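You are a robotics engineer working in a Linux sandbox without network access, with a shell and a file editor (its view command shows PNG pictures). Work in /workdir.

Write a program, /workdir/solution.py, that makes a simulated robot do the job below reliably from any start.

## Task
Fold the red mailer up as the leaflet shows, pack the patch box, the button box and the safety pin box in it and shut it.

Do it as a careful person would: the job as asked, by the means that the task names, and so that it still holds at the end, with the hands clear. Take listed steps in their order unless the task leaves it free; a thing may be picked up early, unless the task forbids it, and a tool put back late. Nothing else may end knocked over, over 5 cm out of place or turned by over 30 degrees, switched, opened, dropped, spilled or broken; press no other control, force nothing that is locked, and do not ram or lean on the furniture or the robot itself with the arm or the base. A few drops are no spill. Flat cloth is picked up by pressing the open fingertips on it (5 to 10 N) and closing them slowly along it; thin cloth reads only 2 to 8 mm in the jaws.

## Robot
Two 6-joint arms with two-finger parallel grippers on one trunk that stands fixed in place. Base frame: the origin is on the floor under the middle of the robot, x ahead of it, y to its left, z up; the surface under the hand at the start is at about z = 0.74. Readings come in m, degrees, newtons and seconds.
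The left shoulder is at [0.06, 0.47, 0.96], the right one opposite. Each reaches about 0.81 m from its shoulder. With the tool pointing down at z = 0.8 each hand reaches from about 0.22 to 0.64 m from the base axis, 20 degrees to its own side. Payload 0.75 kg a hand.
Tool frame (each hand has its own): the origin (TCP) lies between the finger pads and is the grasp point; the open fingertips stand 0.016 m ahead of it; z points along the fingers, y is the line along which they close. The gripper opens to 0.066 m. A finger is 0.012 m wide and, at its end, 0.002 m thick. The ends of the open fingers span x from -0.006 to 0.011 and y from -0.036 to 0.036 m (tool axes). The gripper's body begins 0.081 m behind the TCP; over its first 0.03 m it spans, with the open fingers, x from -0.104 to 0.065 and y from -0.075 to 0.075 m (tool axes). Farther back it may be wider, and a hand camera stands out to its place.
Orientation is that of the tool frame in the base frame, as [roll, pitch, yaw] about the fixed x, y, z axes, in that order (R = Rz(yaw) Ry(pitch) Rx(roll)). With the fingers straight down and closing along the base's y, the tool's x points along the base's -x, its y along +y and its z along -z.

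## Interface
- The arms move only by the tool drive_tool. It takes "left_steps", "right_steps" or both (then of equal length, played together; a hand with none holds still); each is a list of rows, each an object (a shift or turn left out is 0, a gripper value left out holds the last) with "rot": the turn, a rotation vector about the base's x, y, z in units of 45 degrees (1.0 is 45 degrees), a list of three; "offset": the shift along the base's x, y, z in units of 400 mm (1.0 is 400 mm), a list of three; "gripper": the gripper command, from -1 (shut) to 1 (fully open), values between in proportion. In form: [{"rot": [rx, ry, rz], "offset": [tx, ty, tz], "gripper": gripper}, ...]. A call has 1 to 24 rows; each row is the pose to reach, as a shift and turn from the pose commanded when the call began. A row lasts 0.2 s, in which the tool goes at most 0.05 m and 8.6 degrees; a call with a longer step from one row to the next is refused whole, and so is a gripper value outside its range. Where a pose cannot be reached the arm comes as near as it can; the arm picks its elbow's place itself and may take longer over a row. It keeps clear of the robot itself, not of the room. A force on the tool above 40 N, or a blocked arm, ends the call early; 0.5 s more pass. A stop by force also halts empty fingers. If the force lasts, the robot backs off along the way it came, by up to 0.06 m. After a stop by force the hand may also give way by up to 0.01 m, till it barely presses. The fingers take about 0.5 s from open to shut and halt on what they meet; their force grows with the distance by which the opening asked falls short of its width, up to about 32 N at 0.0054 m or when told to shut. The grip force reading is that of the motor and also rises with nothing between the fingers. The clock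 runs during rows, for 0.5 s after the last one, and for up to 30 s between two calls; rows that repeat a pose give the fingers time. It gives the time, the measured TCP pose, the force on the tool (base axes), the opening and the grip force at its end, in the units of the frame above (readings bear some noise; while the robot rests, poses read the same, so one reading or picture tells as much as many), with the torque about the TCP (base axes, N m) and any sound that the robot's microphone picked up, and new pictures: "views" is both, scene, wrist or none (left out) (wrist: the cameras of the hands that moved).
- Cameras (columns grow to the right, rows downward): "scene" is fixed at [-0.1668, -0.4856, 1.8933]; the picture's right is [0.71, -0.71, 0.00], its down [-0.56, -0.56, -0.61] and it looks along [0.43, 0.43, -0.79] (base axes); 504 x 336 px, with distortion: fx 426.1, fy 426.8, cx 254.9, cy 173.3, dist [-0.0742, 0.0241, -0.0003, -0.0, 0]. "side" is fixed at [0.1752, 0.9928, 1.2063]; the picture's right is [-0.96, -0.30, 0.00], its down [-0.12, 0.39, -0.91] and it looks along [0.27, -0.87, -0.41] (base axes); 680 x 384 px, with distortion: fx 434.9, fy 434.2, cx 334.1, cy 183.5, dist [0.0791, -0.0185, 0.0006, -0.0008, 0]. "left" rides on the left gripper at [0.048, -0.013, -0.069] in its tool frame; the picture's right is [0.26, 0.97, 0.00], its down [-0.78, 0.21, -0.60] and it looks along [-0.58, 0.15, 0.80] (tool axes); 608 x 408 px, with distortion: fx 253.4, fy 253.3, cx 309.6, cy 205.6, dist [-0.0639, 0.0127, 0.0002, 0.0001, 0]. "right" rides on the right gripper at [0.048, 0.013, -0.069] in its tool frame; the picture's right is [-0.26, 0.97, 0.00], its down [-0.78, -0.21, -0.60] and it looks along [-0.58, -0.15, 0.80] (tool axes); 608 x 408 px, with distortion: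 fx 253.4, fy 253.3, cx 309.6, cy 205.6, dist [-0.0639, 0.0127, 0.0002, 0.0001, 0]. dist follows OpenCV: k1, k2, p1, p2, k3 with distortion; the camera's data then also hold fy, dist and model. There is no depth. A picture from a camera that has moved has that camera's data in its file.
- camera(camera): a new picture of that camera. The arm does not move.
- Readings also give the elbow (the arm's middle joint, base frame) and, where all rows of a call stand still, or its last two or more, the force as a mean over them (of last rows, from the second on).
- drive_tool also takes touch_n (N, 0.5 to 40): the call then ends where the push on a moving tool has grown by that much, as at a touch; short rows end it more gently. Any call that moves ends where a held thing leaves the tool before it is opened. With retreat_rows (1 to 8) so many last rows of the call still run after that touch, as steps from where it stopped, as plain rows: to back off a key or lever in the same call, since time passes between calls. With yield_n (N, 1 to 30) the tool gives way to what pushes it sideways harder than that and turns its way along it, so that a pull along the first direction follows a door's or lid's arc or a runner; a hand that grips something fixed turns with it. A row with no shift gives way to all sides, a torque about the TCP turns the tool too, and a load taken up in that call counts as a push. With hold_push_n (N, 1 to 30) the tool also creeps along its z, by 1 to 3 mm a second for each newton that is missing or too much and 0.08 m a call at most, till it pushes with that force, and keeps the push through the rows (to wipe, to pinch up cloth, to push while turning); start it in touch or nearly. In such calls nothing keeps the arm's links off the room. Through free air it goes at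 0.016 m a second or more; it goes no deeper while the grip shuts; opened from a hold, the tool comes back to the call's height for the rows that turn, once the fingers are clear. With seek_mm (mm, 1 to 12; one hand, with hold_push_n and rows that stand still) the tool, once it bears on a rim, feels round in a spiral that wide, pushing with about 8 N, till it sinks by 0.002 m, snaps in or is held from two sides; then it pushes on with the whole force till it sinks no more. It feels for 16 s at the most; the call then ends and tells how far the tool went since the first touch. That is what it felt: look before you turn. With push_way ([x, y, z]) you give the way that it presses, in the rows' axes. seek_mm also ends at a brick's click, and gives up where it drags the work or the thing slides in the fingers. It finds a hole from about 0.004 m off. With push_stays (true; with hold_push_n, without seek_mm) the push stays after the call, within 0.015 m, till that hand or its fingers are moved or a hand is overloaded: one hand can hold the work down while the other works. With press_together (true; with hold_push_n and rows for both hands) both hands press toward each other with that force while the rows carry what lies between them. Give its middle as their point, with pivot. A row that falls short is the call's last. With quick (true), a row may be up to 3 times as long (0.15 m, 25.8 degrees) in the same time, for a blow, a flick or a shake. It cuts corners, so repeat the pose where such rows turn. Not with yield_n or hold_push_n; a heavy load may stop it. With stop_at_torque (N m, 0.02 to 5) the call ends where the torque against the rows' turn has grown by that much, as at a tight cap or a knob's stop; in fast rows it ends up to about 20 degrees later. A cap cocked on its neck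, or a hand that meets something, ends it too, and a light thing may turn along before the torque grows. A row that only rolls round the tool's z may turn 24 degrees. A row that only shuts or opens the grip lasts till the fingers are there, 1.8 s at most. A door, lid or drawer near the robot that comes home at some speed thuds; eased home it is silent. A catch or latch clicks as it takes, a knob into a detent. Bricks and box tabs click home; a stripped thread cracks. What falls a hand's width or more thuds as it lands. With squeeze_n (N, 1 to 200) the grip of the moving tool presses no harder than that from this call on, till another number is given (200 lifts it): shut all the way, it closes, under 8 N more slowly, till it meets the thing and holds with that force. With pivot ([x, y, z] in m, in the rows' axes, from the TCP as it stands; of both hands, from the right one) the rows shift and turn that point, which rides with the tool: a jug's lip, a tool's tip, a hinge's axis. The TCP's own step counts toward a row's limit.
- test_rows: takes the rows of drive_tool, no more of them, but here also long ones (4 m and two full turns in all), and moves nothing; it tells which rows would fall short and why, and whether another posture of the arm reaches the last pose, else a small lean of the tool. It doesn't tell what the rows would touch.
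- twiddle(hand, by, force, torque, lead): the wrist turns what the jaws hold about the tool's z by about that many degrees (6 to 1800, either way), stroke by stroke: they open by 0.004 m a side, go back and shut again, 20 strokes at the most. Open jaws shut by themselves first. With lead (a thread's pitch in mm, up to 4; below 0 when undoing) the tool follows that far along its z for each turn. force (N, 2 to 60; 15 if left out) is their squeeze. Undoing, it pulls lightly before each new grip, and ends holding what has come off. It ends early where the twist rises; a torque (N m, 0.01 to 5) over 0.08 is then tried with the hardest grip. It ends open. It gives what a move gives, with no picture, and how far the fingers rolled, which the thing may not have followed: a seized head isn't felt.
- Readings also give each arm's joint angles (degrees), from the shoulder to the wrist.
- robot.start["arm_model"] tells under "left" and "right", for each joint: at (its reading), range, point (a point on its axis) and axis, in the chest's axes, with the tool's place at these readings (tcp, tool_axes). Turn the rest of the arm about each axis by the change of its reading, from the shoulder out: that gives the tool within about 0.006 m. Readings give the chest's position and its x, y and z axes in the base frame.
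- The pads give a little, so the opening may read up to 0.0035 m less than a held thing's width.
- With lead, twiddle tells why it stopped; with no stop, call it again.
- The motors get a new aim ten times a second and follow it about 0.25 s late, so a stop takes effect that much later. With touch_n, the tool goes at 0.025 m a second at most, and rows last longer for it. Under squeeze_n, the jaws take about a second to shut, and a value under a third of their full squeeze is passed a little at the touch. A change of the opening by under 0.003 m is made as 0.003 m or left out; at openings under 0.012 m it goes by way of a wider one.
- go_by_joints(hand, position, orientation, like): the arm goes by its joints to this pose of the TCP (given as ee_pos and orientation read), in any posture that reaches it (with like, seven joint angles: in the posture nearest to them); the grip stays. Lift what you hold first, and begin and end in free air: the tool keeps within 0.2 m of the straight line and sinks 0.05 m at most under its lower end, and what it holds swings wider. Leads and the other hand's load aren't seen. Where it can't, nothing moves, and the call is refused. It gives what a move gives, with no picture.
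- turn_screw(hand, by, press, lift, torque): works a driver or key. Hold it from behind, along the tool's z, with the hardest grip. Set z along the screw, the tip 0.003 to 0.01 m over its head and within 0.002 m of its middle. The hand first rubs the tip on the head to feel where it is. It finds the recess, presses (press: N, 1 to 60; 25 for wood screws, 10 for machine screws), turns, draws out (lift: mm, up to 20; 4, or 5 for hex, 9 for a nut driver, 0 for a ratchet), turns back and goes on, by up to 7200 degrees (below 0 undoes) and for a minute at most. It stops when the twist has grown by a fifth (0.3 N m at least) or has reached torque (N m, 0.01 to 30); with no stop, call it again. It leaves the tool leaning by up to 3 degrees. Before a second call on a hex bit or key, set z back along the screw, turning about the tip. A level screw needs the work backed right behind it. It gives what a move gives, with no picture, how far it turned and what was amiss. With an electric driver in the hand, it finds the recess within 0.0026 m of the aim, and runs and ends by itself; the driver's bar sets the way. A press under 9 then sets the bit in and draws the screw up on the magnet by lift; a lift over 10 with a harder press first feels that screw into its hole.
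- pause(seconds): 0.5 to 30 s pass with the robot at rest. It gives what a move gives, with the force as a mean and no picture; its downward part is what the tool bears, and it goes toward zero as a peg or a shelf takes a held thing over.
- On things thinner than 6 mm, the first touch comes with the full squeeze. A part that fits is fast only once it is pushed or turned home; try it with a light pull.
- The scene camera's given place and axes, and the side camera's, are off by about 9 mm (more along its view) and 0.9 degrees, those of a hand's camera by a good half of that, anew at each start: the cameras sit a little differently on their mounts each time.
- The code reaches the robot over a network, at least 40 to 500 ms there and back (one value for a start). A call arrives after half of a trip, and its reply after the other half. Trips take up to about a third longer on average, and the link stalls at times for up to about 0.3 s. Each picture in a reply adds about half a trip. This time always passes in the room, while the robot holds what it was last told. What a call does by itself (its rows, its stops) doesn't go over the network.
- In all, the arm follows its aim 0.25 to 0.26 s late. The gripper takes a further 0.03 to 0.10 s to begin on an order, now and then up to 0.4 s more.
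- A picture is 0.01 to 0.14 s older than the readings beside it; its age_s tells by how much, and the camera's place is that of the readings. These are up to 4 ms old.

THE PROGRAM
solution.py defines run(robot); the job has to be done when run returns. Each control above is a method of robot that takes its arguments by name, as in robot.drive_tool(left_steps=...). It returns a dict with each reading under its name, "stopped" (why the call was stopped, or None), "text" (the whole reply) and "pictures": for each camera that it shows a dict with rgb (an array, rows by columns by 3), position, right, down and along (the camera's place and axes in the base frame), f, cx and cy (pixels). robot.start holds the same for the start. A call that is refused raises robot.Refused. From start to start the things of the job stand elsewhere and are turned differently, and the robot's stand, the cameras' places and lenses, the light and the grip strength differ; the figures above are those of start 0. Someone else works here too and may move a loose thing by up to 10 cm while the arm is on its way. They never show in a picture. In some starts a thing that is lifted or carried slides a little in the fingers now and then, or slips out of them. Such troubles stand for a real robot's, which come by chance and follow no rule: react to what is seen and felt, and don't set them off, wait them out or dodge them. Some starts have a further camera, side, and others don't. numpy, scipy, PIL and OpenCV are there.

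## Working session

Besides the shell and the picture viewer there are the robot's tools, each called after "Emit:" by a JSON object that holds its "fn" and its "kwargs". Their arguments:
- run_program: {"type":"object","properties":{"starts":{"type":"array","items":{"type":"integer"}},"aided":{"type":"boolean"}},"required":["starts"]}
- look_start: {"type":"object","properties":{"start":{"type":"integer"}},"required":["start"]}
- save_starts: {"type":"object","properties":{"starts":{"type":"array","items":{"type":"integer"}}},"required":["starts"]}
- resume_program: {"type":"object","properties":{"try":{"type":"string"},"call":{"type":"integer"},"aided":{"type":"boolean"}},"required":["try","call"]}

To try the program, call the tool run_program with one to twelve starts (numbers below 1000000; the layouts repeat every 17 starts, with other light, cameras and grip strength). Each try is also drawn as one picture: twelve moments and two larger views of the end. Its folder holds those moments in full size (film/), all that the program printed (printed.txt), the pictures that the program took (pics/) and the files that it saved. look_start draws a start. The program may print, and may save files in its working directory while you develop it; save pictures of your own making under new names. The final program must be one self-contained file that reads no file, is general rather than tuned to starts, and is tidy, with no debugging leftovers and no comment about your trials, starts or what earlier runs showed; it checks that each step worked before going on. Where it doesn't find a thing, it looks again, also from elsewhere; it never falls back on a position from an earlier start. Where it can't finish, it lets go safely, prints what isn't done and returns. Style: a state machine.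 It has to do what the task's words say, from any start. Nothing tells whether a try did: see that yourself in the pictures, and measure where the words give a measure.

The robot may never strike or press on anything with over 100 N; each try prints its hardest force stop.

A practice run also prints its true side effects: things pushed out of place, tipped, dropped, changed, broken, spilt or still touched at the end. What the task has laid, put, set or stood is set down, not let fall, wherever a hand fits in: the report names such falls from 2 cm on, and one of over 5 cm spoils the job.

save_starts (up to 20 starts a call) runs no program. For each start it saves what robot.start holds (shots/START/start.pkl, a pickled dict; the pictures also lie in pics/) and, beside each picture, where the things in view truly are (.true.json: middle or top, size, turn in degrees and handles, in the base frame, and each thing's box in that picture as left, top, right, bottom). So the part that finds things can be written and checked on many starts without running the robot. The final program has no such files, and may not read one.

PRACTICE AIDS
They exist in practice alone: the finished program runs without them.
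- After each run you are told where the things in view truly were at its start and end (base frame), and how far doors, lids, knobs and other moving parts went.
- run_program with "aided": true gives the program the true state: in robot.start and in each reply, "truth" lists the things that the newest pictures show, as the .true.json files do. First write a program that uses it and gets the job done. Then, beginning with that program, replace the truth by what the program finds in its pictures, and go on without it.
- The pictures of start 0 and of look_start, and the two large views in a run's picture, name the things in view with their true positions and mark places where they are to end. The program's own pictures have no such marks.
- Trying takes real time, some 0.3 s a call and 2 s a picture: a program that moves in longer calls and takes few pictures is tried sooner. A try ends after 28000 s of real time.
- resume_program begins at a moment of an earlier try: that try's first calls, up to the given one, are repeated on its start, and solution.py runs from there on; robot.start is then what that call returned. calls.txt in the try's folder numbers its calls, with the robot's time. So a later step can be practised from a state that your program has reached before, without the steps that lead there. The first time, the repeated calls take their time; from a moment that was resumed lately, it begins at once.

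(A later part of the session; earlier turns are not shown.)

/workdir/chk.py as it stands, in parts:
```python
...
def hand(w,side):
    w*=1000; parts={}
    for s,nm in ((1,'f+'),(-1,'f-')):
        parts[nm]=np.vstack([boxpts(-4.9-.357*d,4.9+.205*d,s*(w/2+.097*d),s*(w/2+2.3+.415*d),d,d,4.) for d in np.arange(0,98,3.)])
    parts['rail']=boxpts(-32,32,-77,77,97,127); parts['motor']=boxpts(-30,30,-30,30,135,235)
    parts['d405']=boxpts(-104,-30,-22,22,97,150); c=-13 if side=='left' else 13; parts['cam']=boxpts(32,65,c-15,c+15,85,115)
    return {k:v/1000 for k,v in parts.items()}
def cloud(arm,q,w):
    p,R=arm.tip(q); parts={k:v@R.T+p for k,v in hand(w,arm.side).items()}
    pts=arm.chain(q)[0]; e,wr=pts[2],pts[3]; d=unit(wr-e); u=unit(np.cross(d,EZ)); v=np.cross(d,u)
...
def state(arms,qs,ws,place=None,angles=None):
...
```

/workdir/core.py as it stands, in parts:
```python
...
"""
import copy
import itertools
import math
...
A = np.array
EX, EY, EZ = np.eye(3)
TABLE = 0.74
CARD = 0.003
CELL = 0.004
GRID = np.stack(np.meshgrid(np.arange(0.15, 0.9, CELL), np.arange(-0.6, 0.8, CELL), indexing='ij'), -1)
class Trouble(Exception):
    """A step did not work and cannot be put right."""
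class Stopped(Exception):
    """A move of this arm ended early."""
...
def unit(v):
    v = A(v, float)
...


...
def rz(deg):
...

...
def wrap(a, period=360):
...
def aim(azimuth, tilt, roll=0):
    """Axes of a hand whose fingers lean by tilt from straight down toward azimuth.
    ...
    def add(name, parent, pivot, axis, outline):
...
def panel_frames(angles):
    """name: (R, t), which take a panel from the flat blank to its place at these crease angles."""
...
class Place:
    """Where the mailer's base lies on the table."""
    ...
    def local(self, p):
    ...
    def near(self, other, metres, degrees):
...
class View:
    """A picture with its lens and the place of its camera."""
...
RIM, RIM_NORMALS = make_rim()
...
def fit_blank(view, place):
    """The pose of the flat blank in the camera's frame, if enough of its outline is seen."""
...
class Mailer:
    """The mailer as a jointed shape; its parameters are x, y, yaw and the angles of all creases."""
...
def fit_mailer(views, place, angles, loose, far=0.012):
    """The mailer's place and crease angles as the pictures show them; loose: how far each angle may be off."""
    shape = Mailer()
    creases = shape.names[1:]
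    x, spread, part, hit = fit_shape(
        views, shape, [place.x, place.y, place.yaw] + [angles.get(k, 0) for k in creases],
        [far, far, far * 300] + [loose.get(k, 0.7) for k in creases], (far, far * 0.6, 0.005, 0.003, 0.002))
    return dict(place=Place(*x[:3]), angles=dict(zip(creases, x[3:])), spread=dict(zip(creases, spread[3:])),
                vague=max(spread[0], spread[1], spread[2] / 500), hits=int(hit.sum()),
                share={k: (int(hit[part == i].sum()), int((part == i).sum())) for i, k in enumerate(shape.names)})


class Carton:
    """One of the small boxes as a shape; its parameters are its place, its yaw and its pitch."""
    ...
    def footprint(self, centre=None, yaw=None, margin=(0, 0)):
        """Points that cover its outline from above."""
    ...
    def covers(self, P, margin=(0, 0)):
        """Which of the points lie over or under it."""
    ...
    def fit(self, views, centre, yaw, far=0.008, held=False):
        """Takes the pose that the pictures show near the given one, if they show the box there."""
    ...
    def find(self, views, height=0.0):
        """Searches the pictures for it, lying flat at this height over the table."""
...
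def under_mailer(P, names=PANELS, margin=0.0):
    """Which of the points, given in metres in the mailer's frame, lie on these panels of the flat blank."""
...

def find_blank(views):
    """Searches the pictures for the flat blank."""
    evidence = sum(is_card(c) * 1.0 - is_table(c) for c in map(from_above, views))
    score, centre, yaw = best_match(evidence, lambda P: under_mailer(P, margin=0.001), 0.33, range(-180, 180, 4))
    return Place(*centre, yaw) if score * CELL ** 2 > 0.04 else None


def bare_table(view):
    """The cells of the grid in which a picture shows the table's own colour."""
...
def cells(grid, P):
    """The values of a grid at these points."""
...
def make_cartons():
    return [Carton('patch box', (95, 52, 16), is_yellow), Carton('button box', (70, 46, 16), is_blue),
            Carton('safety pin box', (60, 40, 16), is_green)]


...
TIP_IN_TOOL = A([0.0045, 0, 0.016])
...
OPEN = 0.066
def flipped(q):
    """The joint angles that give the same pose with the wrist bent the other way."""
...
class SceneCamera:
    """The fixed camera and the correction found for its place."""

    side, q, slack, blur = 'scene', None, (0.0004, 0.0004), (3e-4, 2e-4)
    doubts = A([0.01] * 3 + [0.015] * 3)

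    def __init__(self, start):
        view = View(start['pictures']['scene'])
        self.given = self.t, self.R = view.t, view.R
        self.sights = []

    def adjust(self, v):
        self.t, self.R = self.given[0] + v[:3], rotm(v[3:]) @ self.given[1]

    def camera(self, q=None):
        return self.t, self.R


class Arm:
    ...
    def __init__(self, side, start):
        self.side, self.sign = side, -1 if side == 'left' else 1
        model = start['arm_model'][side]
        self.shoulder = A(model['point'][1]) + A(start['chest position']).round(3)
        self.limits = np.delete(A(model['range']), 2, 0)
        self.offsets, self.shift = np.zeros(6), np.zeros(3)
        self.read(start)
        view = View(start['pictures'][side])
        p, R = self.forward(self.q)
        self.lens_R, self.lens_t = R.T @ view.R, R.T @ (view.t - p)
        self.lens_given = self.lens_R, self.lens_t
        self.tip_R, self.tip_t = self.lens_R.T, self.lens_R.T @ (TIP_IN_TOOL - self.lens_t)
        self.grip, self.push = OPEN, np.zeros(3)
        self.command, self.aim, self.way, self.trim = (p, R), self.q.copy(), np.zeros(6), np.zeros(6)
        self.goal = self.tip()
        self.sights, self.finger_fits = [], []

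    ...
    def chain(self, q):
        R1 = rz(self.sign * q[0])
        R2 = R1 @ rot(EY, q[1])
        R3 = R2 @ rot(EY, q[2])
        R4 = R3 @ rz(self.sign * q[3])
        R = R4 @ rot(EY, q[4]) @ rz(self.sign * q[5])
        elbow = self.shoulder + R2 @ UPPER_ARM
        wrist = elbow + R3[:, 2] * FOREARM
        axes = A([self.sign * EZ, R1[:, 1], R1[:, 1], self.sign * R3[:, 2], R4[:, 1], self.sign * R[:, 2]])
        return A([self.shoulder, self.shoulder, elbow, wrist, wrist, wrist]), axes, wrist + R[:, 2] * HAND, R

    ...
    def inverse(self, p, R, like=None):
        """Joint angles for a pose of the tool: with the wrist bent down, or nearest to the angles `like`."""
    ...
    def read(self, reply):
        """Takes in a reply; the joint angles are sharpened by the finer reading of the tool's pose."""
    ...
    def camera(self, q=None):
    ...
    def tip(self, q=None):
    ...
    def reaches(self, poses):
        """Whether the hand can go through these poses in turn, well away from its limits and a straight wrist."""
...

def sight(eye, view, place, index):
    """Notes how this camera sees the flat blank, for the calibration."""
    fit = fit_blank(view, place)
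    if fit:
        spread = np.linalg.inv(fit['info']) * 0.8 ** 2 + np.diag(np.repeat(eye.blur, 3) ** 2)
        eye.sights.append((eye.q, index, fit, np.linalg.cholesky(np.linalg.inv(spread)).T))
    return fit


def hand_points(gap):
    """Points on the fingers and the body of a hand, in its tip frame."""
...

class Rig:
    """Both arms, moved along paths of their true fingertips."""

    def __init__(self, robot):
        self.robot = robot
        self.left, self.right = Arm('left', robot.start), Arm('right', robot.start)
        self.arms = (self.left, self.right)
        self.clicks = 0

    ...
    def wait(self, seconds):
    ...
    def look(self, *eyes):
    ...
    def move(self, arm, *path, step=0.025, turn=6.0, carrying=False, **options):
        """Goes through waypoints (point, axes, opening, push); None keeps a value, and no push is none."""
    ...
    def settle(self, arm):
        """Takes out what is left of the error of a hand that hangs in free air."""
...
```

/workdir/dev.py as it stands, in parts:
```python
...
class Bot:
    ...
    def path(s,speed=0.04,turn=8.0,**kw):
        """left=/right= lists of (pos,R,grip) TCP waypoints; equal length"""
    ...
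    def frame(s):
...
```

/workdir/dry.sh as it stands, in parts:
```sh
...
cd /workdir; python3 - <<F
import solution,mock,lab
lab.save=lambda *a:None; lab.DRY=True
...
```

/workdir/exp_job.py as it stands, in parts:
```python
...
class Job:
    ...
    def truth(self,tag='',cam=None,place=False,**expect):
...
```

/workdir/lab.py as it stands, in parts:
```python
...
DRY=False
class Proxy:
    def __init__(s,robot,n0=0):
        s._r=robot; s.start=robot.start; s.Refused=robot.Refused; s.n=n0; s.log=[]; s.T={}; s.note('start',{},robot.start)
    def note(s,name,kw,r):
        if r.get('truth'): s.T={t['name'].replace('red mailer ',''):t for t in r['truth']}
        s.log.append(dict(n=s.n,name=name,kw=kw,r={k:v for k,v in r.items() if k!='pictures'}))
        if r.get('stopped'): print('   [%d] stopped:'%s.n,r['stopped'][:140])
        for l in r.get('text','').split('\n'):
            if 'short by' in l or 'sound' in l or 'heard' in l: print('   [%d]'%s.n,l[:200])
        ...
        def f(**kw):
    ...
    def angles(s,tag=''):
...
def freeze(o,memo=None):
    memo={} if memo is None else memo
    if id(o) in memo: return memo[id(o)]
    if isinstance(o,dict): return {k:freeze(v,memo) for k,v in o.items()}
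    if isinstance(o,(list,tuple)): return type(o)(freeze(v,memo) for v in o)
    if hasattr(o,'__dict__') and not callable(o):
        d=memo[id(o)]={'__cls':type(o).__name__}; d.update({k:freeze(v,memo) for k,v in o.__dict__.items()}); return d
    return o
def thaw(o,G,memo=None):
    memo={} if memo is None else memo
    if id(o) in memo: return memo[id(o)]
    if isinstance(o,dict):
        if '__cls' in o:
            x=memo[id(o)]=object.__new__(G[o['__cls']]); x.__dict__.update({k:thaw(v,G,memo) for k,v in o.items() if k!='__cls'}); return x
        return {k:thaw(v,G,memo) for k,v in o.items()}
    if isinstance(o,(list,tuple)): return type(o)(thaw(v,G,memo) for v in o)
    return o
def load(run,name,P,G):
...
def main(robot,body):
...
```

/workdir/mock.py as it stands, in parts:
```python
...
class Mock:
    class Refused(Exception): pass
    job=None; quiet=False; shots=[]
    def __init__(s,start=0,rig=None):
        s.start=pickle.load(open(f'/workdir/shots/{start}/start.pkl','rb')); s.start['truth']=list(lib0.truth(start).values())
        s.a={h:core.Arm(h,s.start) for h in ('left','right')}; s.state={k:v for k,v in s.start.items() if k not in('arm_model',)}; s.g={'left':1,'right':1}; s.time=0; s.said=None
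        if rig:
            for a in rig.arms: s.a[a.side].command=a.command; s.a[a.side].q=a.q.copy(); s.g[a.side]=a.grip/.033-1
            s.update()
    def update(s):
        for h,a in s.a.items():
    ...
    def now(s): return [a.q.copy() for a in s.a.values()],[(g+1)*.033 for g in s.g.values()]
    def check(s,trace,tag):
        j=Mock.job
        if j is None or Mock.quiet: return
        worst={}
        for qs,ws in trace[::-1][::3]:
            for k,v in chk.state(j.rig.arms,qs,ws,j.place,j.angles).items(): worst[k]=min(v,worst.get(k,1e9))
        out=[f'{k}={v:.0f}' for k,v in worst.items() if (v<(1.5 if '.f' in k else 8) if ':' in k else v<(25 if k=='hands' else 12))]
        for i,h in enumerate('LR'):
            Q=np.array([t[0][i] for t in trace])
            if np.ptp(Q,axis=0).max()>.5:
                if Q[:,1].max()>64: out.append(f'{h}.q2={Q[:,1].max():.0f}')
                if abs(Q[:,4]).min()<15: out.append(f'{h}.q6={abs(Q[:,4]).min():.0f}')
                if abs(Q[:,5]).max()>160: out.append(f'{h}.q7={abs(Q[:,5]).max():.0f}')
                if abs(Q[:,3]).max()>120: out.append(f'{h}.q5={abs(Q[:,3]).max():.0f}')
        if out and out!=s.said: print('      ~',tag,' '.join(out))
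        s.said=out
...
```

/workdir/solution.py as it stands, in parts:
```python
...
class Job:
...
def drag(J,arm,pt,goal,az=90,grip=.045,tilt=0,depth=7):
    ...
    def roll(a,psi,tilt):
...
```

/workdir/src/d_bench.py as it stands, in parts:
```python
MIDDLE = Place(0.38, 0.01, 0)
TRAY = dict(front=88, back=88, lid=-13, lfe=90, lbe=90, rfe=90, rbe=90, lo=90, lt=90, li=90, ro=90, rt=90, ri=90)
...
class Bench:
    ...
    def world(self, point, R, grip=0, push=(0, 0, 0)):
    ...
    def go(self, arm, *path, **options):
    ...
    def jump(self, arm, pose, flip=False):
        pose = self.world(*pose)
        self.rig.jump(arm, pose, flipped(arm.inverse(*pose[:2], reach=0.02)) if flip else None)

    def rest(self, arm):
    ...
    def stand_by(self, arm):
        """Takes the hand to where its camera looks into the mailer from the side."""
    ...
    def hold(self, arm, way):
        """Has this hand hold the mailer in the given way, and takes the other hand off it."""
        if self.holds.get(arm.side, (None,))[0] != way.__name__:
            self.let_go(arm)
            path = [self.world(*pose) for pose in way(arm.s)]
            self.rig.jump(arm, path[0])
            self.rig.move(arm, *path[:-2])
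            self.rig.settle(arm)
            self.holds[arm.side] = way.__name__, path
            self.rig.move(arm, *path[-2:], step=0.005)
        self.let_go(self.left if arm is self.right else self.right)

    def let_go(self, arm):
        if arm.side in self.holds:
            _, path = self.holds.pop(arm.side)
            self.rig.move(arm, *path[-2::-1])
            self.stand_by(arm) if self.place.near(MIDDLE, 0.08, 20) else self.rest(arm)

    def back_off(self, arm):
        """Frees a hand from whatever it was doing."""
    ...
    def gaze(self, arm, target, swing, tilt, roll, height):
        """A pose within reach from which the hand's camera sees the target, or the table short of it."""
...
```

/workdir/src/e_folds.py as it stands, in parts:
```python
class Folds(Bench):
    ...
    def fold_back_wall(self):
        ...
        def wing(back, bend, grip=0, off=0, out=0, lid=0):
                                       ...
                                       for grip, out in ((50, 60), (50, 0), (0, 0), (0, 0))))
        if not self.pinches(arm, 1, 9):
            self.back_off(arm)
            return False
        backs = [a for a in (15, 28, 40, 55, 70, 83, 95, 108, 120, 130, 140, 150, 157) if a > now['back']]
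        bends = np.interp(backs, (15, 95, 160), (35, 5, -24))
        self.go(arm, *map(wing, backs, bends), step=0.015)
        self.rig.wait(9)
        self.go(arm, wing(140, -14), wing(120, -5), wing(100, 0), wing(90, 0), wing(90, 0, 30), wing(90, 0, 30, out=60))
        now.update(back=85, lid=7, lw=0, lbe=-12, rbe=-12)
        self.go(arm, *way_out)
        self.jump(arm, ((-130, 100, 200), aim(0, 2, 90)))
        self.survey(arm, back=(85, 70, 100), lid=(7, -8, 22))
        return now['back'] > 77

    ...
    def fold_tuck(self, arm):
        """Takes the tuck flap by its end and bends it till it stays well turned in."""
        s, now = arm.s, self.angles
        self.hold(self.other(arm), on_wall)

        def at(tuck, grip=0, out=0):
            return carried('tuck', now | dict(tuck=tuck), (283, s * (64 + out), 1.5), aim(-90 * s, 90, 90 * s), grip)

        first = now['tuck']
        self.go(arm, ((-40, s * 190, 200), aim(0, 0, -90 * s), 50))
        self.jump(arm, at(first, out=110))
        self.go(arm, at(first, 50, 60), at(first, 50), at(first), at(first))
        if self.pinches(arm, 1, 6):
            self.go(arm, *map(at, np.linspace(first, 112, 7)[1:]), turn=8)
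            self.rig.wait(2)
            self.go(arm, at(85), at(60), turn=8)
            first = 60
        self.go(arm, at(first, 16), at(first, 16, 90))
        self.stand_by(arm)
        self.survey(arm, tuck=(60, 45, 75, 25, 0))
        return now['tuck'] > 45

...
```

```bash
cd /workdir && cat > src/f_boxes.py <<'E'
STATIONS = [Place(*v) for v in ((0.44, 0.165, 29), (0.43, 0.18, 33), (0.42, 0.18, 37), (0.41, 0.19, 41))]
SEARCH = ((0.42, -0.06), (0.45, -0.25), (0.3, -0.2), (0.36, 0.06))
ROW = {'patch box': 52, 'button box': -55}


class Boxes(Bench):
    """The steps that move the three boxes, all with the right hand."""

    def clear(self, poses, angles=None, place=None):
        """Whether the open hand stays off the mailer in these poses."""
        P = np.vstack([p + HAND_POINTS @ R.T for p, R, *_ in poses])
        return gap_to_mailer(P, place or self.place, angles or self.angles) > 0.01

    def look_over(self, target, swing):
        """Pictures of this part of the table from the right hand and the fixed camera."""
        pose = self.gaze(self.right, target, swing, 8, 0, 0.3)
        if pose is None or not self.clear([pose]):
            return []
        self.rig.jump(self.right, pose)
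        views = self.rig.look(self.right, self.scene)
        self.free |= bare_table(views[0])
        return views

    def look_for(self, box):
        """Searches for a box, first where it was last seen."""
        targets = ([] if box.centre is None else [box.centre]) + [A([x, y, TABLE]) for x, y in SEARCH]
        for swing, target in itertools.product((40, -30), targets):
            self.rest(self.right)
            if box.find(self.look_over(target, swing)):
                return
        raise Trouble(f'the {box.name} cannot be found')

    def find_boxes(self):
        views = [view for x, y in SEARCH[:3] for view in self.look_over(A([x, y, TABLE]), 40)]
        for box in self.cartons:
            if not box.find(views):
                self.look_for(box)
            self.free |= box.covers(np.dstack([GRID, GRID[..., 0] * 0]), (0.012, 0.012))
        self.free = cv2.morphologyEx(self.free.astype('uint8'), cv2.MORPH_CLOSE, np.ones((3, 3))) > 0
        self.station = self.choose_station()
        return True

    def choose_station(self):
        """Where the front and back walls are folded: the first place at which the blank's far half has room."""
        room = cv2.distanceTransform(self.free.astype('uint8'), cv2.DIST_L2, 5) * CELL

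        def margin(place):
            P = RIM @ place.R.T + place.t
            return min(cells(room, P[P[:, 0] > 0.45]).min(), 0.018)

        return max(STATIONS, key=margin)

    def packing_axes(self, place):
        return place.R @ aim(0, 10, 180)

    def packing_grasp(self, centre, yaw, angles=None, place=None):
        """Axes with which the hand can take a box that lies so and carry it into the mailer, or None."""
        place = place or self.place
        goal = place.at(0, 0, 100), self.packing_axes(place)
        for azimuth in (yaw, yaw + 180):
            R = aim(azimuth, 10, 180)
            poses = [(centre + EZ * up, R) for up in (-0.003, 0.04)]
            if self.right.reaches(poses + [goal]) and self.clear(poses, angles, place):
                return R
        return None

    def spots(self, box, others):
        """Places for a box that keep out of the folding's way and from which it can be packed, the best first."""
        P = np.dstack([GRID, GRID[..., 0] * 0])
        X, Y, _ = np.moveaxis(MIDDLE.local(P), -1, 0)
        taken = ~self.free | ((abs(X) < 72) & (Y > -300)) | under_mailer(self.station.local(P) / 1000, margin=0.015)
        room = cv2.distanceTransform((~taken).astype('uint8'), cv2.DIST_L2, 5) * CELL
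        found = []
        for x, y, yaw in itertools.product(np.arange(0.24, 0.575, 0.01), np.arange(-0.36, -0.15, 0.01), (0, -45, -90)):
            centre = A([x, y, TABLE + box.size[2] / 2])
            spare = cells(room, box.footprint(centre, yaw)).min()
            if spare > 0.007 and not any(other.covers(box.footprint(centre, yaw, (0.004, 0.012)), (0.004, 0.012)).any()
                                         for other in others):
                found.append((math.hypot(x - 0.55, y + 0.3) - 2 * min(spare, 0.016), centre, yaw))
        for _, centre, yaw in sorted(found, key=lambda spot: spot[0]):
            if self.packing_grasp(centre, yaw, TRAY, MIDDLE) is not None:
                yield centre, yaw

    def plan_parking(self, boxes, others):
        """A place for each of these boxes, or None if there is no room for all."""
        if not boxes:
            return {}
        for centre, yaw in itertools.islice(self.spots(boxes[0], others + boxes[1:]), 0, 60, 4):
            parked = copy.copy(boxes[0])
            parked.centre, parked.yaw = centre, yaw
            rest = self.plan_parking(boxes[1:], others + [parked])
            if rest is not None:
                return rest | {parked.name: (centre, yaw)}
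        return None

    def hover(self, box, choose):
        """Brings the open hand over a box and makes sure of its place; choose() gives the hand's axes."""
        arm = self.right
        for _ in range(4):
            R, thought = choose(), box.centre
            if R is None:
                return None
            self.rig.jump(arm, (thought + EZ * 0.07, R))
            self.rig.move(arm, (thought + EZ * 0.04, R, OPEN))
            views = self.rig.look(arm)
            if not (box.fit(views, box.centre, box.yaw) or box.find(views)):
                self.look_for(box)
            elif np.linalg.norm(box.centre - thought) < 0.012:
                return choose()
        return None

    def pick(self, box, R):
        """Takes the box by its long sides and lifts it a little."""
        arm, at = self.right, box.centre - EZ * 0.003
        self.rig.move(arm, (at + EZ * 0.018, R, OPEN))
        self.rig.settle(arm)
        self.rig.move(arm, (at, R, OPEN), step=0.006, touch_n=16)
        self.rig.move(arm, *[(at, R, 0)] * 3, squeeze_n=10)
        if not self.has(box):
            self.back_off(arm)
            return False
        self.carried = box
        self.rig.move(arm, (at + EZ * 0.028, R, 0), step=0.012, carrying=True)
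        return True

    def has(self, box):
        return self.pinches(self.right, box.size[1] * 1000 - 5, box.size[1] * 1000 + 3)

    def set_down(self, box, centre, R, spare):
        """Lowers the carried box to this place and opens the fingers by the spare width."""
        arm = self.right
        p, axes = arm.tip()
        yaw = math.degrees(math.atan2(axes[1, 1], axes[0, 1])) - 90
        if box.fit(self.rig.look(arm), p + EZ * 0.003, yaw, held=True):
            centre = centre - R[:, 0] * (axes[:, 0] @ (box.centre - p - EZ * 0.003)) * [1, 1, 0]
        if not self.has(box):
            raise Stopped(arm, f'the {box.name} has slipped out')
        at = centre - EZ * 0.0035
        self.rig.move(arm, (A([*at[:2], p[2]]), R, 0), (at + EZ * 0.018, R, 0), step=0.02, carrying=True)
        self.rig.settle(arm)
        self.rig.move(arm, (at, R, 0), step=0.005, carrying=True)
        self.carried = None
        self.rig.move(arm, *[(at, R, box.size[1] + spare)] * 2, squeeze_n=200)
        self.rig.move(arm, (at + EZ * 0.02, R, None), (A([*at[:2], max(p[2], TABLE + 0.05)]), R, None), step=0.015)
        box.centre, box.yaw, box.pitch = centre, math.degrees(math.atan2(R[1, 1], R[0, 1])) - 90, 0

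    def slide(self, box, R, centre, yaw, offset=(0, 0, 0), height=0.05):
        """Presses on top of a box with the fingertips and slides it to the given place."""
        arm, top = self.right, offset + EZ * (box.size[2] / 2 + 0.0049 * abs(R[2, 0]))
        turn = rz(wrap(yaw - box.yaw, 180))
        start, end = (box.centre + top, R, 0.016), (centre + turn @ top, turn @ R, 0.016)
        self.rig.move(arm, (start[0] + EZ * height, *start[1:]), (start[0] + EZ * 0.006, *start[1:]))
        self.rig.settle(arm)
        self.rig.move(arm, start, (*start, -EZ * 8), (*end, -EZ * 8), end, (end[0] + EZ * 0.01, *end[1:]), step=0.005)
        self.rig.move(arm, (end[0] + EZ * height, end[1], OPEN))
        box.centre, box.yaw = centre, yaw

    def draw_near(self, box):
        """Slides a box that lies too far off toward the right shoulder."""
        toward = unit((box.centre - self.right.shoulder) * [1, 1, 0])
        azimuth = math.degrees(math.atan2(toward[1], toward[0]))
        poses = ((box.centre + EZ * 0.04, aim(azimuth, tilt)) for tilt in (20, 30, 40, 50))
        R = self.hover(box, lambda R=next((R for p, R in poses if self.right.reaches([(p, R)])), None): R)
        if R is None:
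            raise Trouble(f'the {box.name} is out of reach')
        self.slide(box, R, box.centre - toward * 0.06, box.yaw)

    def park(self, box):
        """Sets a box aside, out of the way of the folding."""
        arm, waiting = self.right, [b for b in self.cartons if b is box or b.name not in self.parked]
        plan = self.plan_parking(waiting, [b for b in self.cartons if b not in waiting])
        if plan is None:
            raise Trouble('there is no room to set the boxes aside')
        centre, yaw = plan[box.name]

        def ways():
            for tilt, azimuth, end in itertools.product((10, -10, 22, -22, -32), (box.yaw, box.yaw + 180), (yaw, yaw + 180)):
                poses = [(box.centre + EZ * up, aim(azimuth, tilt, 180)) for up in (0.07, -0.003)]
                if abs(wrap(end - azimuth)) < 150 and arm.reaches(poses + [(centre, aim(end, tilt, 180))]):
                    yield poses[0][1], aim(end, tilt, 180)
            yield None, None

        if self.hover(box, lambda: next(ways())[0]) is None:
            self.draw_near(box)
            return False
        R, final = next(ways())
        if not self.pick(box, R):
            return False
        self.rig.move(arm, (centre + EZ * 0.025, final, 0), carrying=True)
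        self.set_down(box, centre, final, 0.016)
        self.parked.add(box.name)
        return box.fit(self.rig.look(arm), box.centre, box.yaw)

    def corners(self, box):
        """The least and the greatest X and Y of a box in the mailer's frame."""
        P = self.place.local(box.footprint())[:, :2]
        return P.min(0), P.max(0)

    def look_inside(self, box):
        """Measures the mailer and a box that has been put into it."""
        self.go(self.right, ((-5, self.place.local(box.centre)[1] / 2, 110), aim(0, 10, 180), 66))
        self.survey(self.right)
        views = self.rig.look(self.right)
        return box.fit(views, box.centre, box.yaw) or box.find(views, CARD)

    def pack(self, box):
        """Carries a box round the lid's wing and sets it down in the mailer, as far to its side as the fingers allow."""
        arm = self.right
        self.hold(self.left, on_wall)
        if box.name in ROW:
            y = np.clip(ROW[box.name], -27, 18)
        else:
            y = (self.corners(self.cartons[0])[0][1] + self.corners(self.cartons[1])[1][1]) / 2
        self.go(arm, ((-20, -240, 130), aim(0, 10, 180), 66))
        R = self.hover(box, lambda: self.packing_grasp(box.centre, box.yaw))
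        if R is None or not self.pick(box, R):
            return False
        x = self.place.local(box.centre)[0]
        R = aim(0, 10, 180)
        self.go(arm, ((x, -250, 35), R), ((-5, -240, 35), R), ((-5, -150, 100), R), ((0, y, 100), R), carrying=True)
        self.set_down(box, self.place.at(3, y, 11), self.packing_axes(self.place), 0.012 if box.name in ROW else 0.005)
        return self.look_inside(box)

    def stow(self, box):
        """Slides a packed box to its place in the row, clear of where the lid's flaps come down."""
        low, high = self.corners(box)
        y = ROW.get(box.name, self.place.local(box.centre)[1])
        for _ in range(3):
            low, high = self.corners(box)
            if low[0] > -50 and max(high[1], -low[1]) < 81.5 and abs((low + high)[1] / 2 - y) < 3:
                return True
            self.slide(box, self.packing_axes(self.place), self.place.at(3, y, 11), self.place.yaw,
                       self.place.R @ A([0, -0.008 * np.sign(y), 0]), 0.08)
            if not self.look_inside(box):
                break
        return False
E
cat > src/g_job.py <<'E'
class Job(Folds, Boxes):
    """The state machine. A state is a step with the state to go to if it fails; if it works, the next one follows."""

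    def __init__(self, robot):
        super().__init__(robot)
        self.station, self.parked, self.carried = None, set(), None

    def states(self):
        L, R = self.left, self.right
        patch, button, pins = self.cartons
        table = [('find the blank', self.take_sights, [(8, 6)], None),
                 ('find the boxes', self.find_boxes, [], None)]
        table += [(f'set the {box.name} aside', self.park, [box], None) for box in (button, patch, pins)]
        table += [('slide the blank', self.bring_to_station, [], None),
                  ('measure the blank', self.take_sights, [(4, 8)], None),
                  ('lift the wing', self.lift_wing, [], None),
                  ('fold the back wall', self.fold_back_wall, [], None),
                  ('lift the front edge', self.lift_front_edge, [], None),
                  ('fold the front wall', self.fold_front_wall, [], None),
                  ('shift the tray', self.shift_tray, [], None)]
        table += [(f'fold the {arm.side} {wall} ear', self.fold_ear, [arm, wall], None)
                  for arm in (L, R) for wall in ('front', 'back')]
        table += [('lean the lid back', self.lean_lid_back, [R], None),
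                  ('right the front wall', self.right_front_wall, [R], None)]
        for arm in (R, L):
            table += [(f'lift the {arm.side} edge', self.lift_side_edge, [arm], None),
                      (f'raise the {arm.side} wall', self.raise_side_wall, [arm], f'lift the {arm.side} edge'),
                      (f'roll the {arm.side} wall', self.roll_side_wall, [arm], None),
                      (f'lock the {arm.side} wall', self.lock_side_wall, [arm], None)]
        for box in (patch, button, pins):
            table += [(f'pack the {box.name}', self.pack, [box], None),
                      (f'stow the {box.name}', self.stow, [box], None)]
        table += [('fold the tuck flap', self.fold_tuck, [R], None),
                  ('fold the right wing', self.fold_wing, [R], None),
                  ('fold the left wing', self.fold_wing, [L], None),
                  ('shut the lid', self.shut_lid, [L], None)]
        return table

    def bring_to_station(self):
        for _ in range(4):
            self.drag(self.station)
            if self.place.near(self.station, 0.008, 2.5):
                return True
        return False

    def attempt(self, name, step, arguments):
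        try:
            return step(*arguments)
        except Stopped as stop:
            print(f'Stopped while trying to {name}: {stop}')
            self.carried = None
            self.back_off(stop.arm)
            return False

    def work(self, index=0):
        table = self.states()
        names, failures = [state[0] for state in table], collections.Counter()
        try:
            while index < len(table):
                name, step, arguments, fallback = table[index]
                if self.attempt(name, step, arguments):
                    index += 1
                    continue
                failures[name] += 1
                if failures[name] == 4:
                    raise Trouble(f'could not {name}')
                index = names.index(fallback or name)
        except (Trouble, Stopped) as trouble:
            print(f'Gave up: {trouble}. Not done: {", ".join(names[index:])}.')
        self.finish()

    def finish(self):
        for arm in self.rig.arms:
            self.let_go(arm)
        for arm in self.rig.arms:
            self.rest(arm)


def run(robot):
    Job(robot).work()
E
python3 - <<'E'
import re
def sub(f,a,b,n=1):
    s=open(f).read(); assert s.count(a)>=1,(f,a); open(f,'w').write(s.replace(a,b) if n==0 else s.replace(a,b,n))
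sub('src/a_geometry.py','import copy\n','import collections\nimport copy\n')
sub('src/c_arm.py',"self.side, self.sign = side, -1 if side == 'left' else 1","self.side, self.s = side, 1 if side == 'left' else -1")
s=open('src/c_arm.py').read(); s=s.replace('self.sign * ','-self.s * '); open('src/c_arm.py','w').write(s)
sub('src/c_arm.py','def sight(eye, view, place, index):','def sight(eye, q, view, place, index):')
sub('src/c_arm.py','eye.sights.append((eye.q, index','eye.sights.append((q, index')
sub('src/c_arm.py',"side, q, slack, blur = 'scene', None, (0.0004, 0.0004), (3e-4, 2e-4)","side, slack, blur = 'scene', (0.0012, 0.0006), (3e-4, 2e-4)")
sub('src/c_arm.py',"class Rig:","HAND_POINTS = hand_points(OPEN)\n\n\nclass Rig:")
sub('src/d_bench.py',"""        pose = self.world(*pose)
        self.rig.jump(arm, pose, flipped(arm.inverse(*pose[:2], reach=0.02)) if flip else None)
""","""        p, R, *_ = self.world(*pose)
        self.rig.jump(arm, (p, R), flipped(arm.inverse(p - R @ TIP_IN_TOOL, R)) if flip else None)

    def other(self, arm):
        return self.left if arm is self.right else self.right
""")
sub('src/d_bench.py',"self.let_go(self.left if arm is self.right else self.right)","self.let_go(self.other(arm))")
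sub('src/b2_models.py',"hits=int(hit.sum()),\n","hits=int(hit.sum()), sought=len(hit),\n")
sub('src/b2_models.py','def find_blank(views):','''def gap_to_mailer(P, place, angles):
    """How near the points come to any panel."""
    P, gap = place.local(P) / 1000, np.inf
    for hull, (R, t) in zip(Mailer.hulls, panel_frames(angles).values()):
        Q, out = (P - t) @ R, A([unit(d) for d in np.roll(hull, -1, 0) - hull])[:, ::-1] * [1, -1]
        beside = (Q[:, :2] @ out.T - np.sum(out * hull, 1)).max(1)
        gap = min(gap, np.hypot(np.maximum(beside, 0), Q[:, 2] - CARD / 2).min() - CARD / 2)
    return gap


def find_blank(views):''')
E
cat > dev2.py <<'E'
# appended to the real program in dev builds: logging, truth comparison, checkpoints
import sys; sys.path.insert(0,'/workdir')
import lab, pickle, time
NAMES={'front':'front wall','back':'back wall','lid':'lid','tuck':'tuck flap'}
for _s,_w in (('l','left'),('r','right')):
    NAMES.update({_s+'fe':_w+' front ear',_s+'be':_w+' back ear',_s+'w':_w+' lid wing',_s+'o':_w+' outer wall',_s+'t':_w+' wall top',_s+'i':_w+' inner wall'})
def exact_place(T):
    m=T['red mailer']; pl=Place(m['centre'][0],m['centre'][1],m['yaw']+90); U=[(0,0)]; V=[m['centre'][:2]]
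    for n,u in (('front wall',(-59,0)),('back wall',(59,0)),('left outer wall',(0,98.3)),('right outer wall',(0,-98.3))):
        if n in T: U.append(u); V.append(T[n]['pivot'][:2])
    U=A(U)/1000; V=A(V); f=least_squares(lambda x:np.append((U@rz(x[2])[:2,:2].T+x[:2]-V).ravel(),(x[2]-pl.yaw)*.001),[pl.x,pl.y,pl.yaw]); return Place(*f.x)
class Dev(Job):
    def true(self):
        P=self.rig.robot; return {k:P.ALL[n]['now'] for k,n in NAMES.items() if n in P.ALL}
    def perr(self):
        T=self.rig.robot.ALL
        if 'red mailer' not in T: return '(%.3f %.3f %.0f)'%(self.place.x,self.place.y,self.place.yaw)
        e=exact_place(T); return '(%.3f %.3f %.0f) err %.1f %.1f %.1f'%(e.x,e.y,e.yaw,*e.local(self.place.t)[:2],self.place.yaw-e.yaw)+(' tilt%d'%T['red mailer']['tilt'] if T['red mailer']['tilt'] else '')
    def survey(self,*arms,**g):
        P=self.rig.robot; before=(self.place,dict(self.angles)); look=self.rig.look; got=[]
        self.rig.look=lambda *e:(got.append(look(*e)),got[-1])[1]
        try: best=super().survey(*arms,**g)
        finally: del self.rig.look
        t=self.true(); ks=[k for k in self.angles if k in g or (k in('front','back','lid') and abs(self.angles[k])>3) or abs(t.get(k,self.angles[k])-self.angles[k])>5]
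        print('   [%d] survey %s h%d/%d v%.1f '%(P.n,self.perr(),best['hits'],best['sought'],best['vague']*1000)+' '.join('%s=%.0f%s'%(k,self.angles[k],'/%.0f'%t[k] if k in t else '') for k in ks))
        pickle.dump(dict(n=P.n,views=[dict(v.__dict__,rgb=v.rgb.astype('uint8')) for v in got[0]],place=before[0].__dict__,angles=before[1],guess=g,true=t,T=dict(P.ALL)),open('sv_%04d.pkl'%P.n,'wb'))
        return best
    def pinches(self,arm,a,b):
        ok=super().pinches(arm,a,b); print('   [%d] width %.1f%s'%(self.rig.robot.n,arm.width*1000,'' if ok else ' !!')); return ok
    def take_sights(self,c):
        ok=super().take_sights(c); print('   sights',[len(e.sights) for e in (self.scene,*self.rig.arms)],'fingers',[len(a.finger_fits) for a in self.rig.arms],'miss %.2f'%MISS[-1] if MISS else '',self.place and self.perr(),self.left.offsets,self.right.offsets); return ok
    def boxes(self):
        T=self.rig.robot.ALL; out=[]
        for b in self.cartons:
            if b.centre is None: continue
            s='%s (%.3f %.3f %.0f)'%(b.name[:3],*b.centre[:2],wrap(b.yaw,180))
            if b.name in T: t=T[b.name]; s+=' err %s'%np.append((b.centre-t['centre'])*1e3,wrap(b.yaw-t['yaw'],180)).round()+(' tilt%d'%t['tilt'] if t.get('tilt') else '')
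            out.append(s)
        return '; '.join(out)
    def attempt(self,name,step,args):
        P=self.rig.robot; i=[s[0] for s in self.states()].index(name)
        if STOP and name==STOP: raise Trouble('dev stop')
        print('[%d] t=%.0f #%d %s'%(P.n,P.time,i,name)); lab.save2(self,P.n,i)
        ok=super().attempt(name,step,args)
        if 'box' in name: print('   ',self.boxes())
        if not ok: print('   FAILED',name,' '.join('%s=%.0f'%kv for kv in self.true().items() if abs(kv[1])>3))
        return ok
MISS=[]; _cal=calibrate
def calibrate(*a):
    r=_cal(*a); MISS.append(r[1]); return r
def body(P):
    if RESUME:
        job,i=lab.load2(*RESUME,P,globals()); job.work(i if START is None else START)
    else: Dev(P).work()
def run(robot): lab.main(robot,body)
E
cat >> lab.py <<'E'
def save2(job,n,i):
    if DRY: return
    r=job.rig.robot; job.rig.robot=None
    try: pickle.dump((i,freeze(job)),open('ck_%04d.pkl'%n,'wb'))
    finally: job.rig.robot=r
def load2(run,n,P,G):
    i,o=pickle.load(open(glob.glob('/workdir/runs/%03d_*/ck_%04d.pkl'%(run,n))[0],'rb')); job=thaw(o,G); job.rig.robot=P; P.n=n
    return job,i
E
python3 - <<'E'
s=open('/workdir/lab.py').read()
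s=s.replace("s.log=[]; s.T={};","s.log=[]; s.T={}; s.ALL={}; s.time=0;")
s=s.replace("for t in r['truth']}\n","for t in r['truth']}; s.ALL.update(s.T)\n        s.time=r.get('time_s',s.time)\n")
s=s.replace("    if isinstance(o,dict): return {k:freeze","    if type(o).__name__=='function': return {'__fn':o.__name__}\n    if isinstance(o,dict): return {k:freeze")
s=s.replace("        if '__cls' in o:","        if '__fn' in o: return G[o['__fn']]\n        if '__cls' in o:")
open('/workdir/lab.py','w').write(s)
E
cat > mk.sh <<'E'
#!/bin/bash
# mk.sh [run call [state]] : dev build (STOP env = state name at which to stop); mk.sh final : the real program
cd /workdir; for f in src/*.py; do cat $f; echo; echo; done | sed -e :a -e '/^\n*$/{$d;N;ba' -e '}' | cat -s | python3 -c "
import sys,re
s=sys.stdin.read(); s=re.sub(r'\n\n(def |class )',r'\n\n\n\1',s); s=re.sub(r'(\n +\S[^\n]*\n)\n([A-Z_]+[A-Z_, ]* = )',r'\1\n\n\2',s); sys.stdout.write(s)" > core.py
if [ "$1" = final ]; then cp core.py solution.py; else
R=None; [ -n "$1" ] && R="($1,$2)"
{ cat core.py; echo "RESUME=$R; START=${3:-None}; STOP='$STOP'"; cat dev2.py; [ -f extra.py ] && cat extra.py; } > solution.py; fi
python3 -c "import solution"
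E
./mk.sh; wc -l core.py; grep -n "sign" src/c_arm.py chk.py mock.py | head
```

```text
1828 core.py
src/c_arm.py:149:        self.way = np.where(moves, np.sign(change), self.way)
src/c_arm.py:160:        self.way, self.aim = np.where(off, np.sign(miss), self.way), q
```

```bash
cd /workdir && cat > dry.py <<'E'
"dry.py start [x y yaw] : the whole job on the kinematic mock"
import sys,pickle,numpy as np,lab,lib0,mock,chk,core
from core import *
lab.DRY=True
def free_map(s):
    S=pickle.load(open(f'shots/{s}/start.pkl','rb')); T=lib0.truth(s); m=T['red mailer']; pl=Place(*m['centre'][:2],m['yaw']+90); V={k:View(p) for k,p in S['pictures'].items()}; p0=find_blank([V['scene'],V['left'],V['right']]); free=np.zeros(GRID.shape[:2],bool)
    for k in ('left','scene'):
        f=fit_blank(V[k],p0); V[k].R=pl.R@f['R'].T; V[k].t=pl.t-V[k].R@f['t']; free|=bare_table(V[k])
    # fill the table rectangle on the near right, which the start pictures show badly
    G=GRID; free|=(G[...,0]>pl.x-.148)&(G[...,0]<.6)&(G[...,1]>pl.y-.648)&(G[...,1]<.1)
    return free|under_mailer(pl.local(np.dstack([GRID,GRID[...,0]*0]))/1000,margin=.008)
class Dry(Job):
    station_given=None; start=0
    def take_sights(self,counts):
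        for a in self.rig.arms: self.rest(a)
        if self.place is None:
            T=lib0.truth(self.start); m=T['red mailer']; self.place=Place(*m['centre'][:2],m['yaw']+90); self.free=free_map(self.start)
            for b in self.cartons: b.centre,b.yaw=A(T[b.name]['centre']),T[b.name]['yaw']
        n=[]
        for arm,c in zip(self.rig.arms,counts):
            ps=[self.gaze(arm,self.place.at(20,arm.s*50,0),*w) for w in SIGHTS[:c]]; n.append(sum(p is not None for p in ps))
            for p in ps:
                if p: self.rig.jump(arm,p)
            self.rest(arm)
        if n!=list(counts): print('   sights',n)
        return True
    def survey(self,*arms,**g): self.angles.update({k:v[0] for k,v in g.items()})
    def pinches(self,*a): return True
    def choose_station(self):
        st=self.station_given or super().choose_station(); print('   station',st.x,st.y,st.yaw); return st
    def attempt(self,name,step,args):
        if self.loud: print(name)
        mock.Mock.tag=name; self.rig.clicks=9; ok=super().attempt(name,step,args)
        if 'aside' in name: print('   ',name,args[0].centre*1000,round(wrap(args[0].yaw,180)),ok)
        return ok
    loud=True
Rig.look=lambda s,*e:[View(s.robot.start['pictures']['scene'])]*len(e)
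Carton.fit=lambda s,v,c,y,far=0,held=False:not held; Carton.find=lambda s,*a:True
core.bare_table=lambda v:False
def make(s,station=None):
    P=lab.Proxy(mock.Mock(s)); J=Dry(P); J.start=s; J.station_given=station; mock.Mock.job=J; return J
if __name__=='__main__':
    a=sys.argv; J=make(int(a[1]),Place(*map(float,a[2:5])) if len(a)>4 else None); J.work(); print('sim time %.0f calls %d'%(J.rig.robot._r.time,J.rig.robot.n))
    pickle.dump(mock.Mock.low,open('v/low.pkl','wb'))
E
python3 - <<'E'
s=open('/workdir/mock.py').read()
s=s.replace("job=None; quiet=False; shots=[]","job=None; quiet=False; shots=[]; low=[]; tag=''")
s=s.replace("if j is None or Mock.quiet: return","if j is None or Mock.quiet or j.place is None: return\n        for qs,ws in trace[::2]:\n            P=np.vstack(list(chk.cloud(j.rig.arms[1],qs[1],ws[1]).values())); Mock.low.append((Mock.tag,P[P[:,2]<.77]))")
s=s.replace("""out=[f'{k}={v:.0f}' for k,v in worst.items() if (v<(1.5 if '.f' in k else 8) if ':' in k else v<(25 if k=='hands' else 12))]""","""mv=[h for i,h in enumerate('LR') if np.ptp([t[0][i] for t in trace],axis=0).max()>.5]
        out=[f'{k}={v:.0f}' for k,v in worst.items() if (k[0] in mv or k=='hands') and (v<((8 if tag=='jump' else -1) if '.f' in k else 8) if ':' in k else v<(25 if k=='hands' else 12))]""")
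open('/workdir/mock.py','w').write(s)
E
time python3 dry.py 0 2>&1 | cut -c1-200
```

```text
find the blank
   sights [7, 6]
find the boxes
   station 0.44 0.165 29
set the button box aside
    set the button box aside [ 470. -330.  748.] 0 True
set the patch box aside
    set the patch box aside [ 550. -300.  748.] -90 True
set the safety pin box aside
      ~ drive R.cam-leaflet=6
      ~ drive R.cam-leaflet=6
    set the safety pin box aside [ 550. -210.  748.] 0 True
slide the blank
measure the blank
lift the wing
      ~ drive R.cam-table=-2
fold the back wall
      ~ jump L.q6=2
      ~ drive L.q7=163
      ~ jump L.q6=2 L.q7=163
lift the front edge
      ~ drive L.motor:lid=6 L.motor:tuck=2 L.arm:tuck=5
fold the front wall
shift the tray
      ~ drive R.cam-table=5
      ~ drive L.rail:lw=7 L.d405:lid=1 L.d405:tuck=0 L.d405:lw=7
fold the left front ear
      ~ drive R.d405:front=7
      ~ drive L.q7=163
      ~ drive L.rail:lfe=6 L.cam-table=10 L.cam:lo=7 L.cam:lt=7 L.cam:li=8 L.q7=163
      ~ drive L.rail:lfe=6 L.cam-table=10 L.cam:lo=7 L.cam:lt=7 L.cam:li=8
fold the left back ear
      ~ drive L.d405:lw=6
      ~ drive L.rail:lw=2 L.d405:lid=2 L.d405:lw=1 L.cam-table=11 L.cam:lo=8 L.cam:lt=8
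fold the right front ear
      ~ drive hands=22
      ~ drive L.d405:front=8 L.cam:lbe=0 hands=22
      ~ drive R.d405:front=7 hands=22
      ~ drive R.q7=161
      ~ drive R.rail:rfe=6 R.cam-table=10 R.cam:ro=7 R.cam:rt=7 R.cam:ri=8 R.q7=161
      ~ drive R.rail:rfe=6 R.cam-table=10 R.cam:ro=7 R.cam:rt=7 R.cam:ri=8
fold the right back ear
      ~ drive R.d405:rw=6
      ~ drive R.rail:rw=2 R.d405:lid=2 R.d405:rw=1 R.cam-table=11 R.cam:ro=8 R.cam:rt=8
lean the lid back
right the front wall
lift the right edge
      ~ drive R.rail:rfe=0 R.rail:rbe=0
raise the right wall
roll the right wall
      ~ drive R.rail:ri=7
      ~ drive R.rail:ri=4
lock the right wall
lift the left edge
      ~ drive L.d405:front=8 L.cam:lbe=0
      ~ drive L.rail:lfe=0 L.rail:lbe=0
raise the left wall
roll the left wall
      ~ drive L.rail:li=7
      ~ drive L.rail:li=4
lock the left wall
pack the patch box
      ~ drive hands=19
      ~ drive hands=15
stow the patch box
      ~ drive hands=4 R.q2=68
      ~ drive hands=11 R.q2=66
      ~ drive hands=11
pack the button box
stow the button box
pack the safety pin box
      ~ jump R.f-:rw=3
stow the safety pin box
fold the tuck flap
Stopped while trying to fold the tuck flap: the right hand cannot reach [ 0.4 -0.1  0.9]
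fold the tuck flap
Stopped while trying to fold the tuck flap: the right hand cannot reach [ 0.3 -0.1  0.9]
fold the tuck flap
Stopped while trying to fold the tuck flap: the right hand cannot reach [ 0.3 -0.1  1. ]
Gave up: the right hand cannot reach [0.3 0.  1. ]. Not done: fold the tuck flap, fold the right wing, fold the left wing, shut the lid.
sim time 759 calls 297
real	2m15.848s
user	2m15.871s
sys	0m0.138s
```

```bash
cd /workdir && cat > ed.py <<'E'
def sub(f,a,b,n=1):
    f=__import__('glob').glob('/workdir/src/'+f+'*.py')[0] if '.' not in f else f
    s=open(f).read(); assert s.count(a)>=1,(f,a); assert n==0 or s.count(a)==1,('ambiguous',f,a); open(f,'w').write(s.replace(a,b))
E
python3 - <<'E'
from ed import sub
sub('e_',"""        self.go(arm, wing(140, -14), wing(120, -5), wing(100, 0), wing(90, 0), wing(90, 0, 30), wing(90, 0, 30, out=60))
        now.update(back=85, lid=7, lw=0, lbe=-12, rbe=-12)
""","""        self.go(arm, wing(140, -14), wing(120, -5), wing(100, 0, lid=-8), wing(93, 0, lid=-25), wing(92, 0, lid=-45))
        self.rig.wait(4)
        self.go(arm, wing(95, 0, lid=-30), wing(96, 0, lid=-20), wing(90, 0, lid=-15), step=0.012)
        self.go(arm, wing(90, 0, 30, lid=-15), wing(90, 0, 30, out=60, lid=-15))
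        now.update(back=85, lid=-13, lw=0, lbe=-12, rbe=-12)
""")
sub('e_',"back=(85, 70, 100), lid=(7, -8, 22))","back=(85, 70, 100), lid=(-13, 2, -28))")
sub('f_',"""        self.go(arm, ((-20, -240, 130), aim(0, 10, 180), 66))
        R = self.hover(box, lambda: self.packing_grasp(box.centre, box.yaw))
        if R is None or not self.pick(box, R):
            return False
        x = self.place.local(box.centre)[0]
        R = aim(0, 10, 180)
""","""        x, R = self.place.local(box.centre)[0], aim(0, 10, 180)
        self.jump(arm, ((-20, -260, 120), R))
        self.go(arm, ((x, -265, 90), R, 66))
        grasp = self.hover(box, lambda: self.packing_grasp(box.centre, box.yaw))
        if grasp is None or not self.pick(box, grasp):
            return False
""")
sub('f_',"""        low, high = self.corners(box)
        y = ROW.get(box.name, self.place.local(box.centre)[1])
        for _ in range(3):
            low, high = self.corners(box)
            if low[0] > -50 and max(high[1], -low[1]) < 81.5 and abs((low + high)[1] / 2 - y) < 3:
                return True
            self.slide(box, self.packing_axes(self.place), self.place.at(3, y, 11), self.place.yaw,
                       self.place.R @ A([0, -0.008 * np.sign(y), 0]), 0.08)
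            if not self.look_inside(box):
                break
        return False
""","""        side = np.sign(ROW.get(box.name, 0))
        y = ROW.get(box.name, self.place.local(box.centre)[1])
        low, high = self.corners(box)
        if low[0] > -50 and max(high[1], -low[1]) < 81.5 and abs((low + high)[1] / 2 - y) < 3:
            self.go(self.right, ((-20, -260, 120), aim(0, 10, 180), 66))
            return True
        self.slide(box, self.place.R @ aim(30 * side, 18, 180), self.place.at(3, y, 11), self.place.yaw,
                   self.place.R @ A([0, -0.008 * side, 0]), 0.08)
        self.look_inside(box)
        return False
""")
sub('e_',"""        self.go(arm, ((-40, s * 190, 200), aim(0, 0, -90 * s), 50))
        self.jump(arm, at(first, out=110))
""","""        self.stand_by(arm)
        self.jump(arm, at(first, out=110))
""")
sub('/workdir/dry.py',"    loud=True\n","    loud=True\n    def look_inside(self,b): super().look_inside(b); return True\n")
sub('/workdir/mock.py',"for qs,ws in trace[::-1][::3]:","for qs,ws in trace[::-1][::4]:")
sub('/workdir/mock.py',"for qs,ws in trace[::2]:\n","for qs,ws in trace[::3] if 'right' in Mock.tag else []:\n")
E
./mk.sh; time python3 dry.py 0 2>&1 | cut -c1-200 | sed -n '/fold the back wall/,/shift/p;/fold the left back/,/right front/p;/pack the patch/,$p'
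python3 - <<'E'
import pickle,numpy as np
L=pickle.load(open('/workdir/v/low.pkl','rb')); D={}
for t,P in L: D.setdefault(t,[]).append(P)
for t,Ps in D.items():
    P=(np.vstack(Ps)-[.38,.01,.74])*1000
    for zz in (18,24):
        Q=P[(P[:,1]<-175)&(P[:,2]<zz)]
        if len(Q): print(t,zz,Q.min(0).round(),Q.max(0).round())
E
```

```text
fold the back wall
      ~ jump L.q6=2
      ~ drive L.q7=163
      ~ jump L.q6=2 L.q7=163
lift the front edge
fold the front wall
shift the tray
fold the left back ear
      ~ drive L.d405:lw=0
      ~ drive L.rail:lw=2 L.d405:lw=0 L.cam-table=11 L.cam:lo=8 L.cam:lt=8
      ~ drive L.cam-table=12
fold the right front ear
pack the patch box
      ~ drive hands=19
      ~ drive hands=15
      ~ drive hands=21
stow the patch box
      ~ drive hands=21
stow the patch box
pack the button box
stow the button box
stow the button box
pack the safety pin box
stow the safety pin box
fold the tuck flap
fold the right wing
      ~ drive R.rail:rw=0
fold the left wing
      ~ drive L.rail:lw=0
shut the lid
      ~ drive L.rail:tuck=6
      ~ drive L.rail:lw=0
sim time 861 calls 333
fold the right front ear 18 [ -73. -245.   11.] [ -22. -175.   18.]
fold the right front ear 24 [-123. -255.   11.] [ -22. -175.   24.]
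fold the right back ear 18 [ -11. -247.   12.] [  54. -176.   18.]
fold the right back ear 24 [ -12. -257.   12.] [ 111. -175.   24.]
lift the right edge 18 [ -22. -271.  -10.] [   7. -175.   18.]
lift the right edge 24 [ -24. -274.  -10.] [   9. -175.   24.]
raise the right wall 18 [ -49. -310.    4.] [  -9. -232.   18.]
raise the right wall 24 [ -57. -336.    4.] [  -4. -224.   24.]
real	1m51.699s
user	1m51.769s
sys	0m0.095s
```

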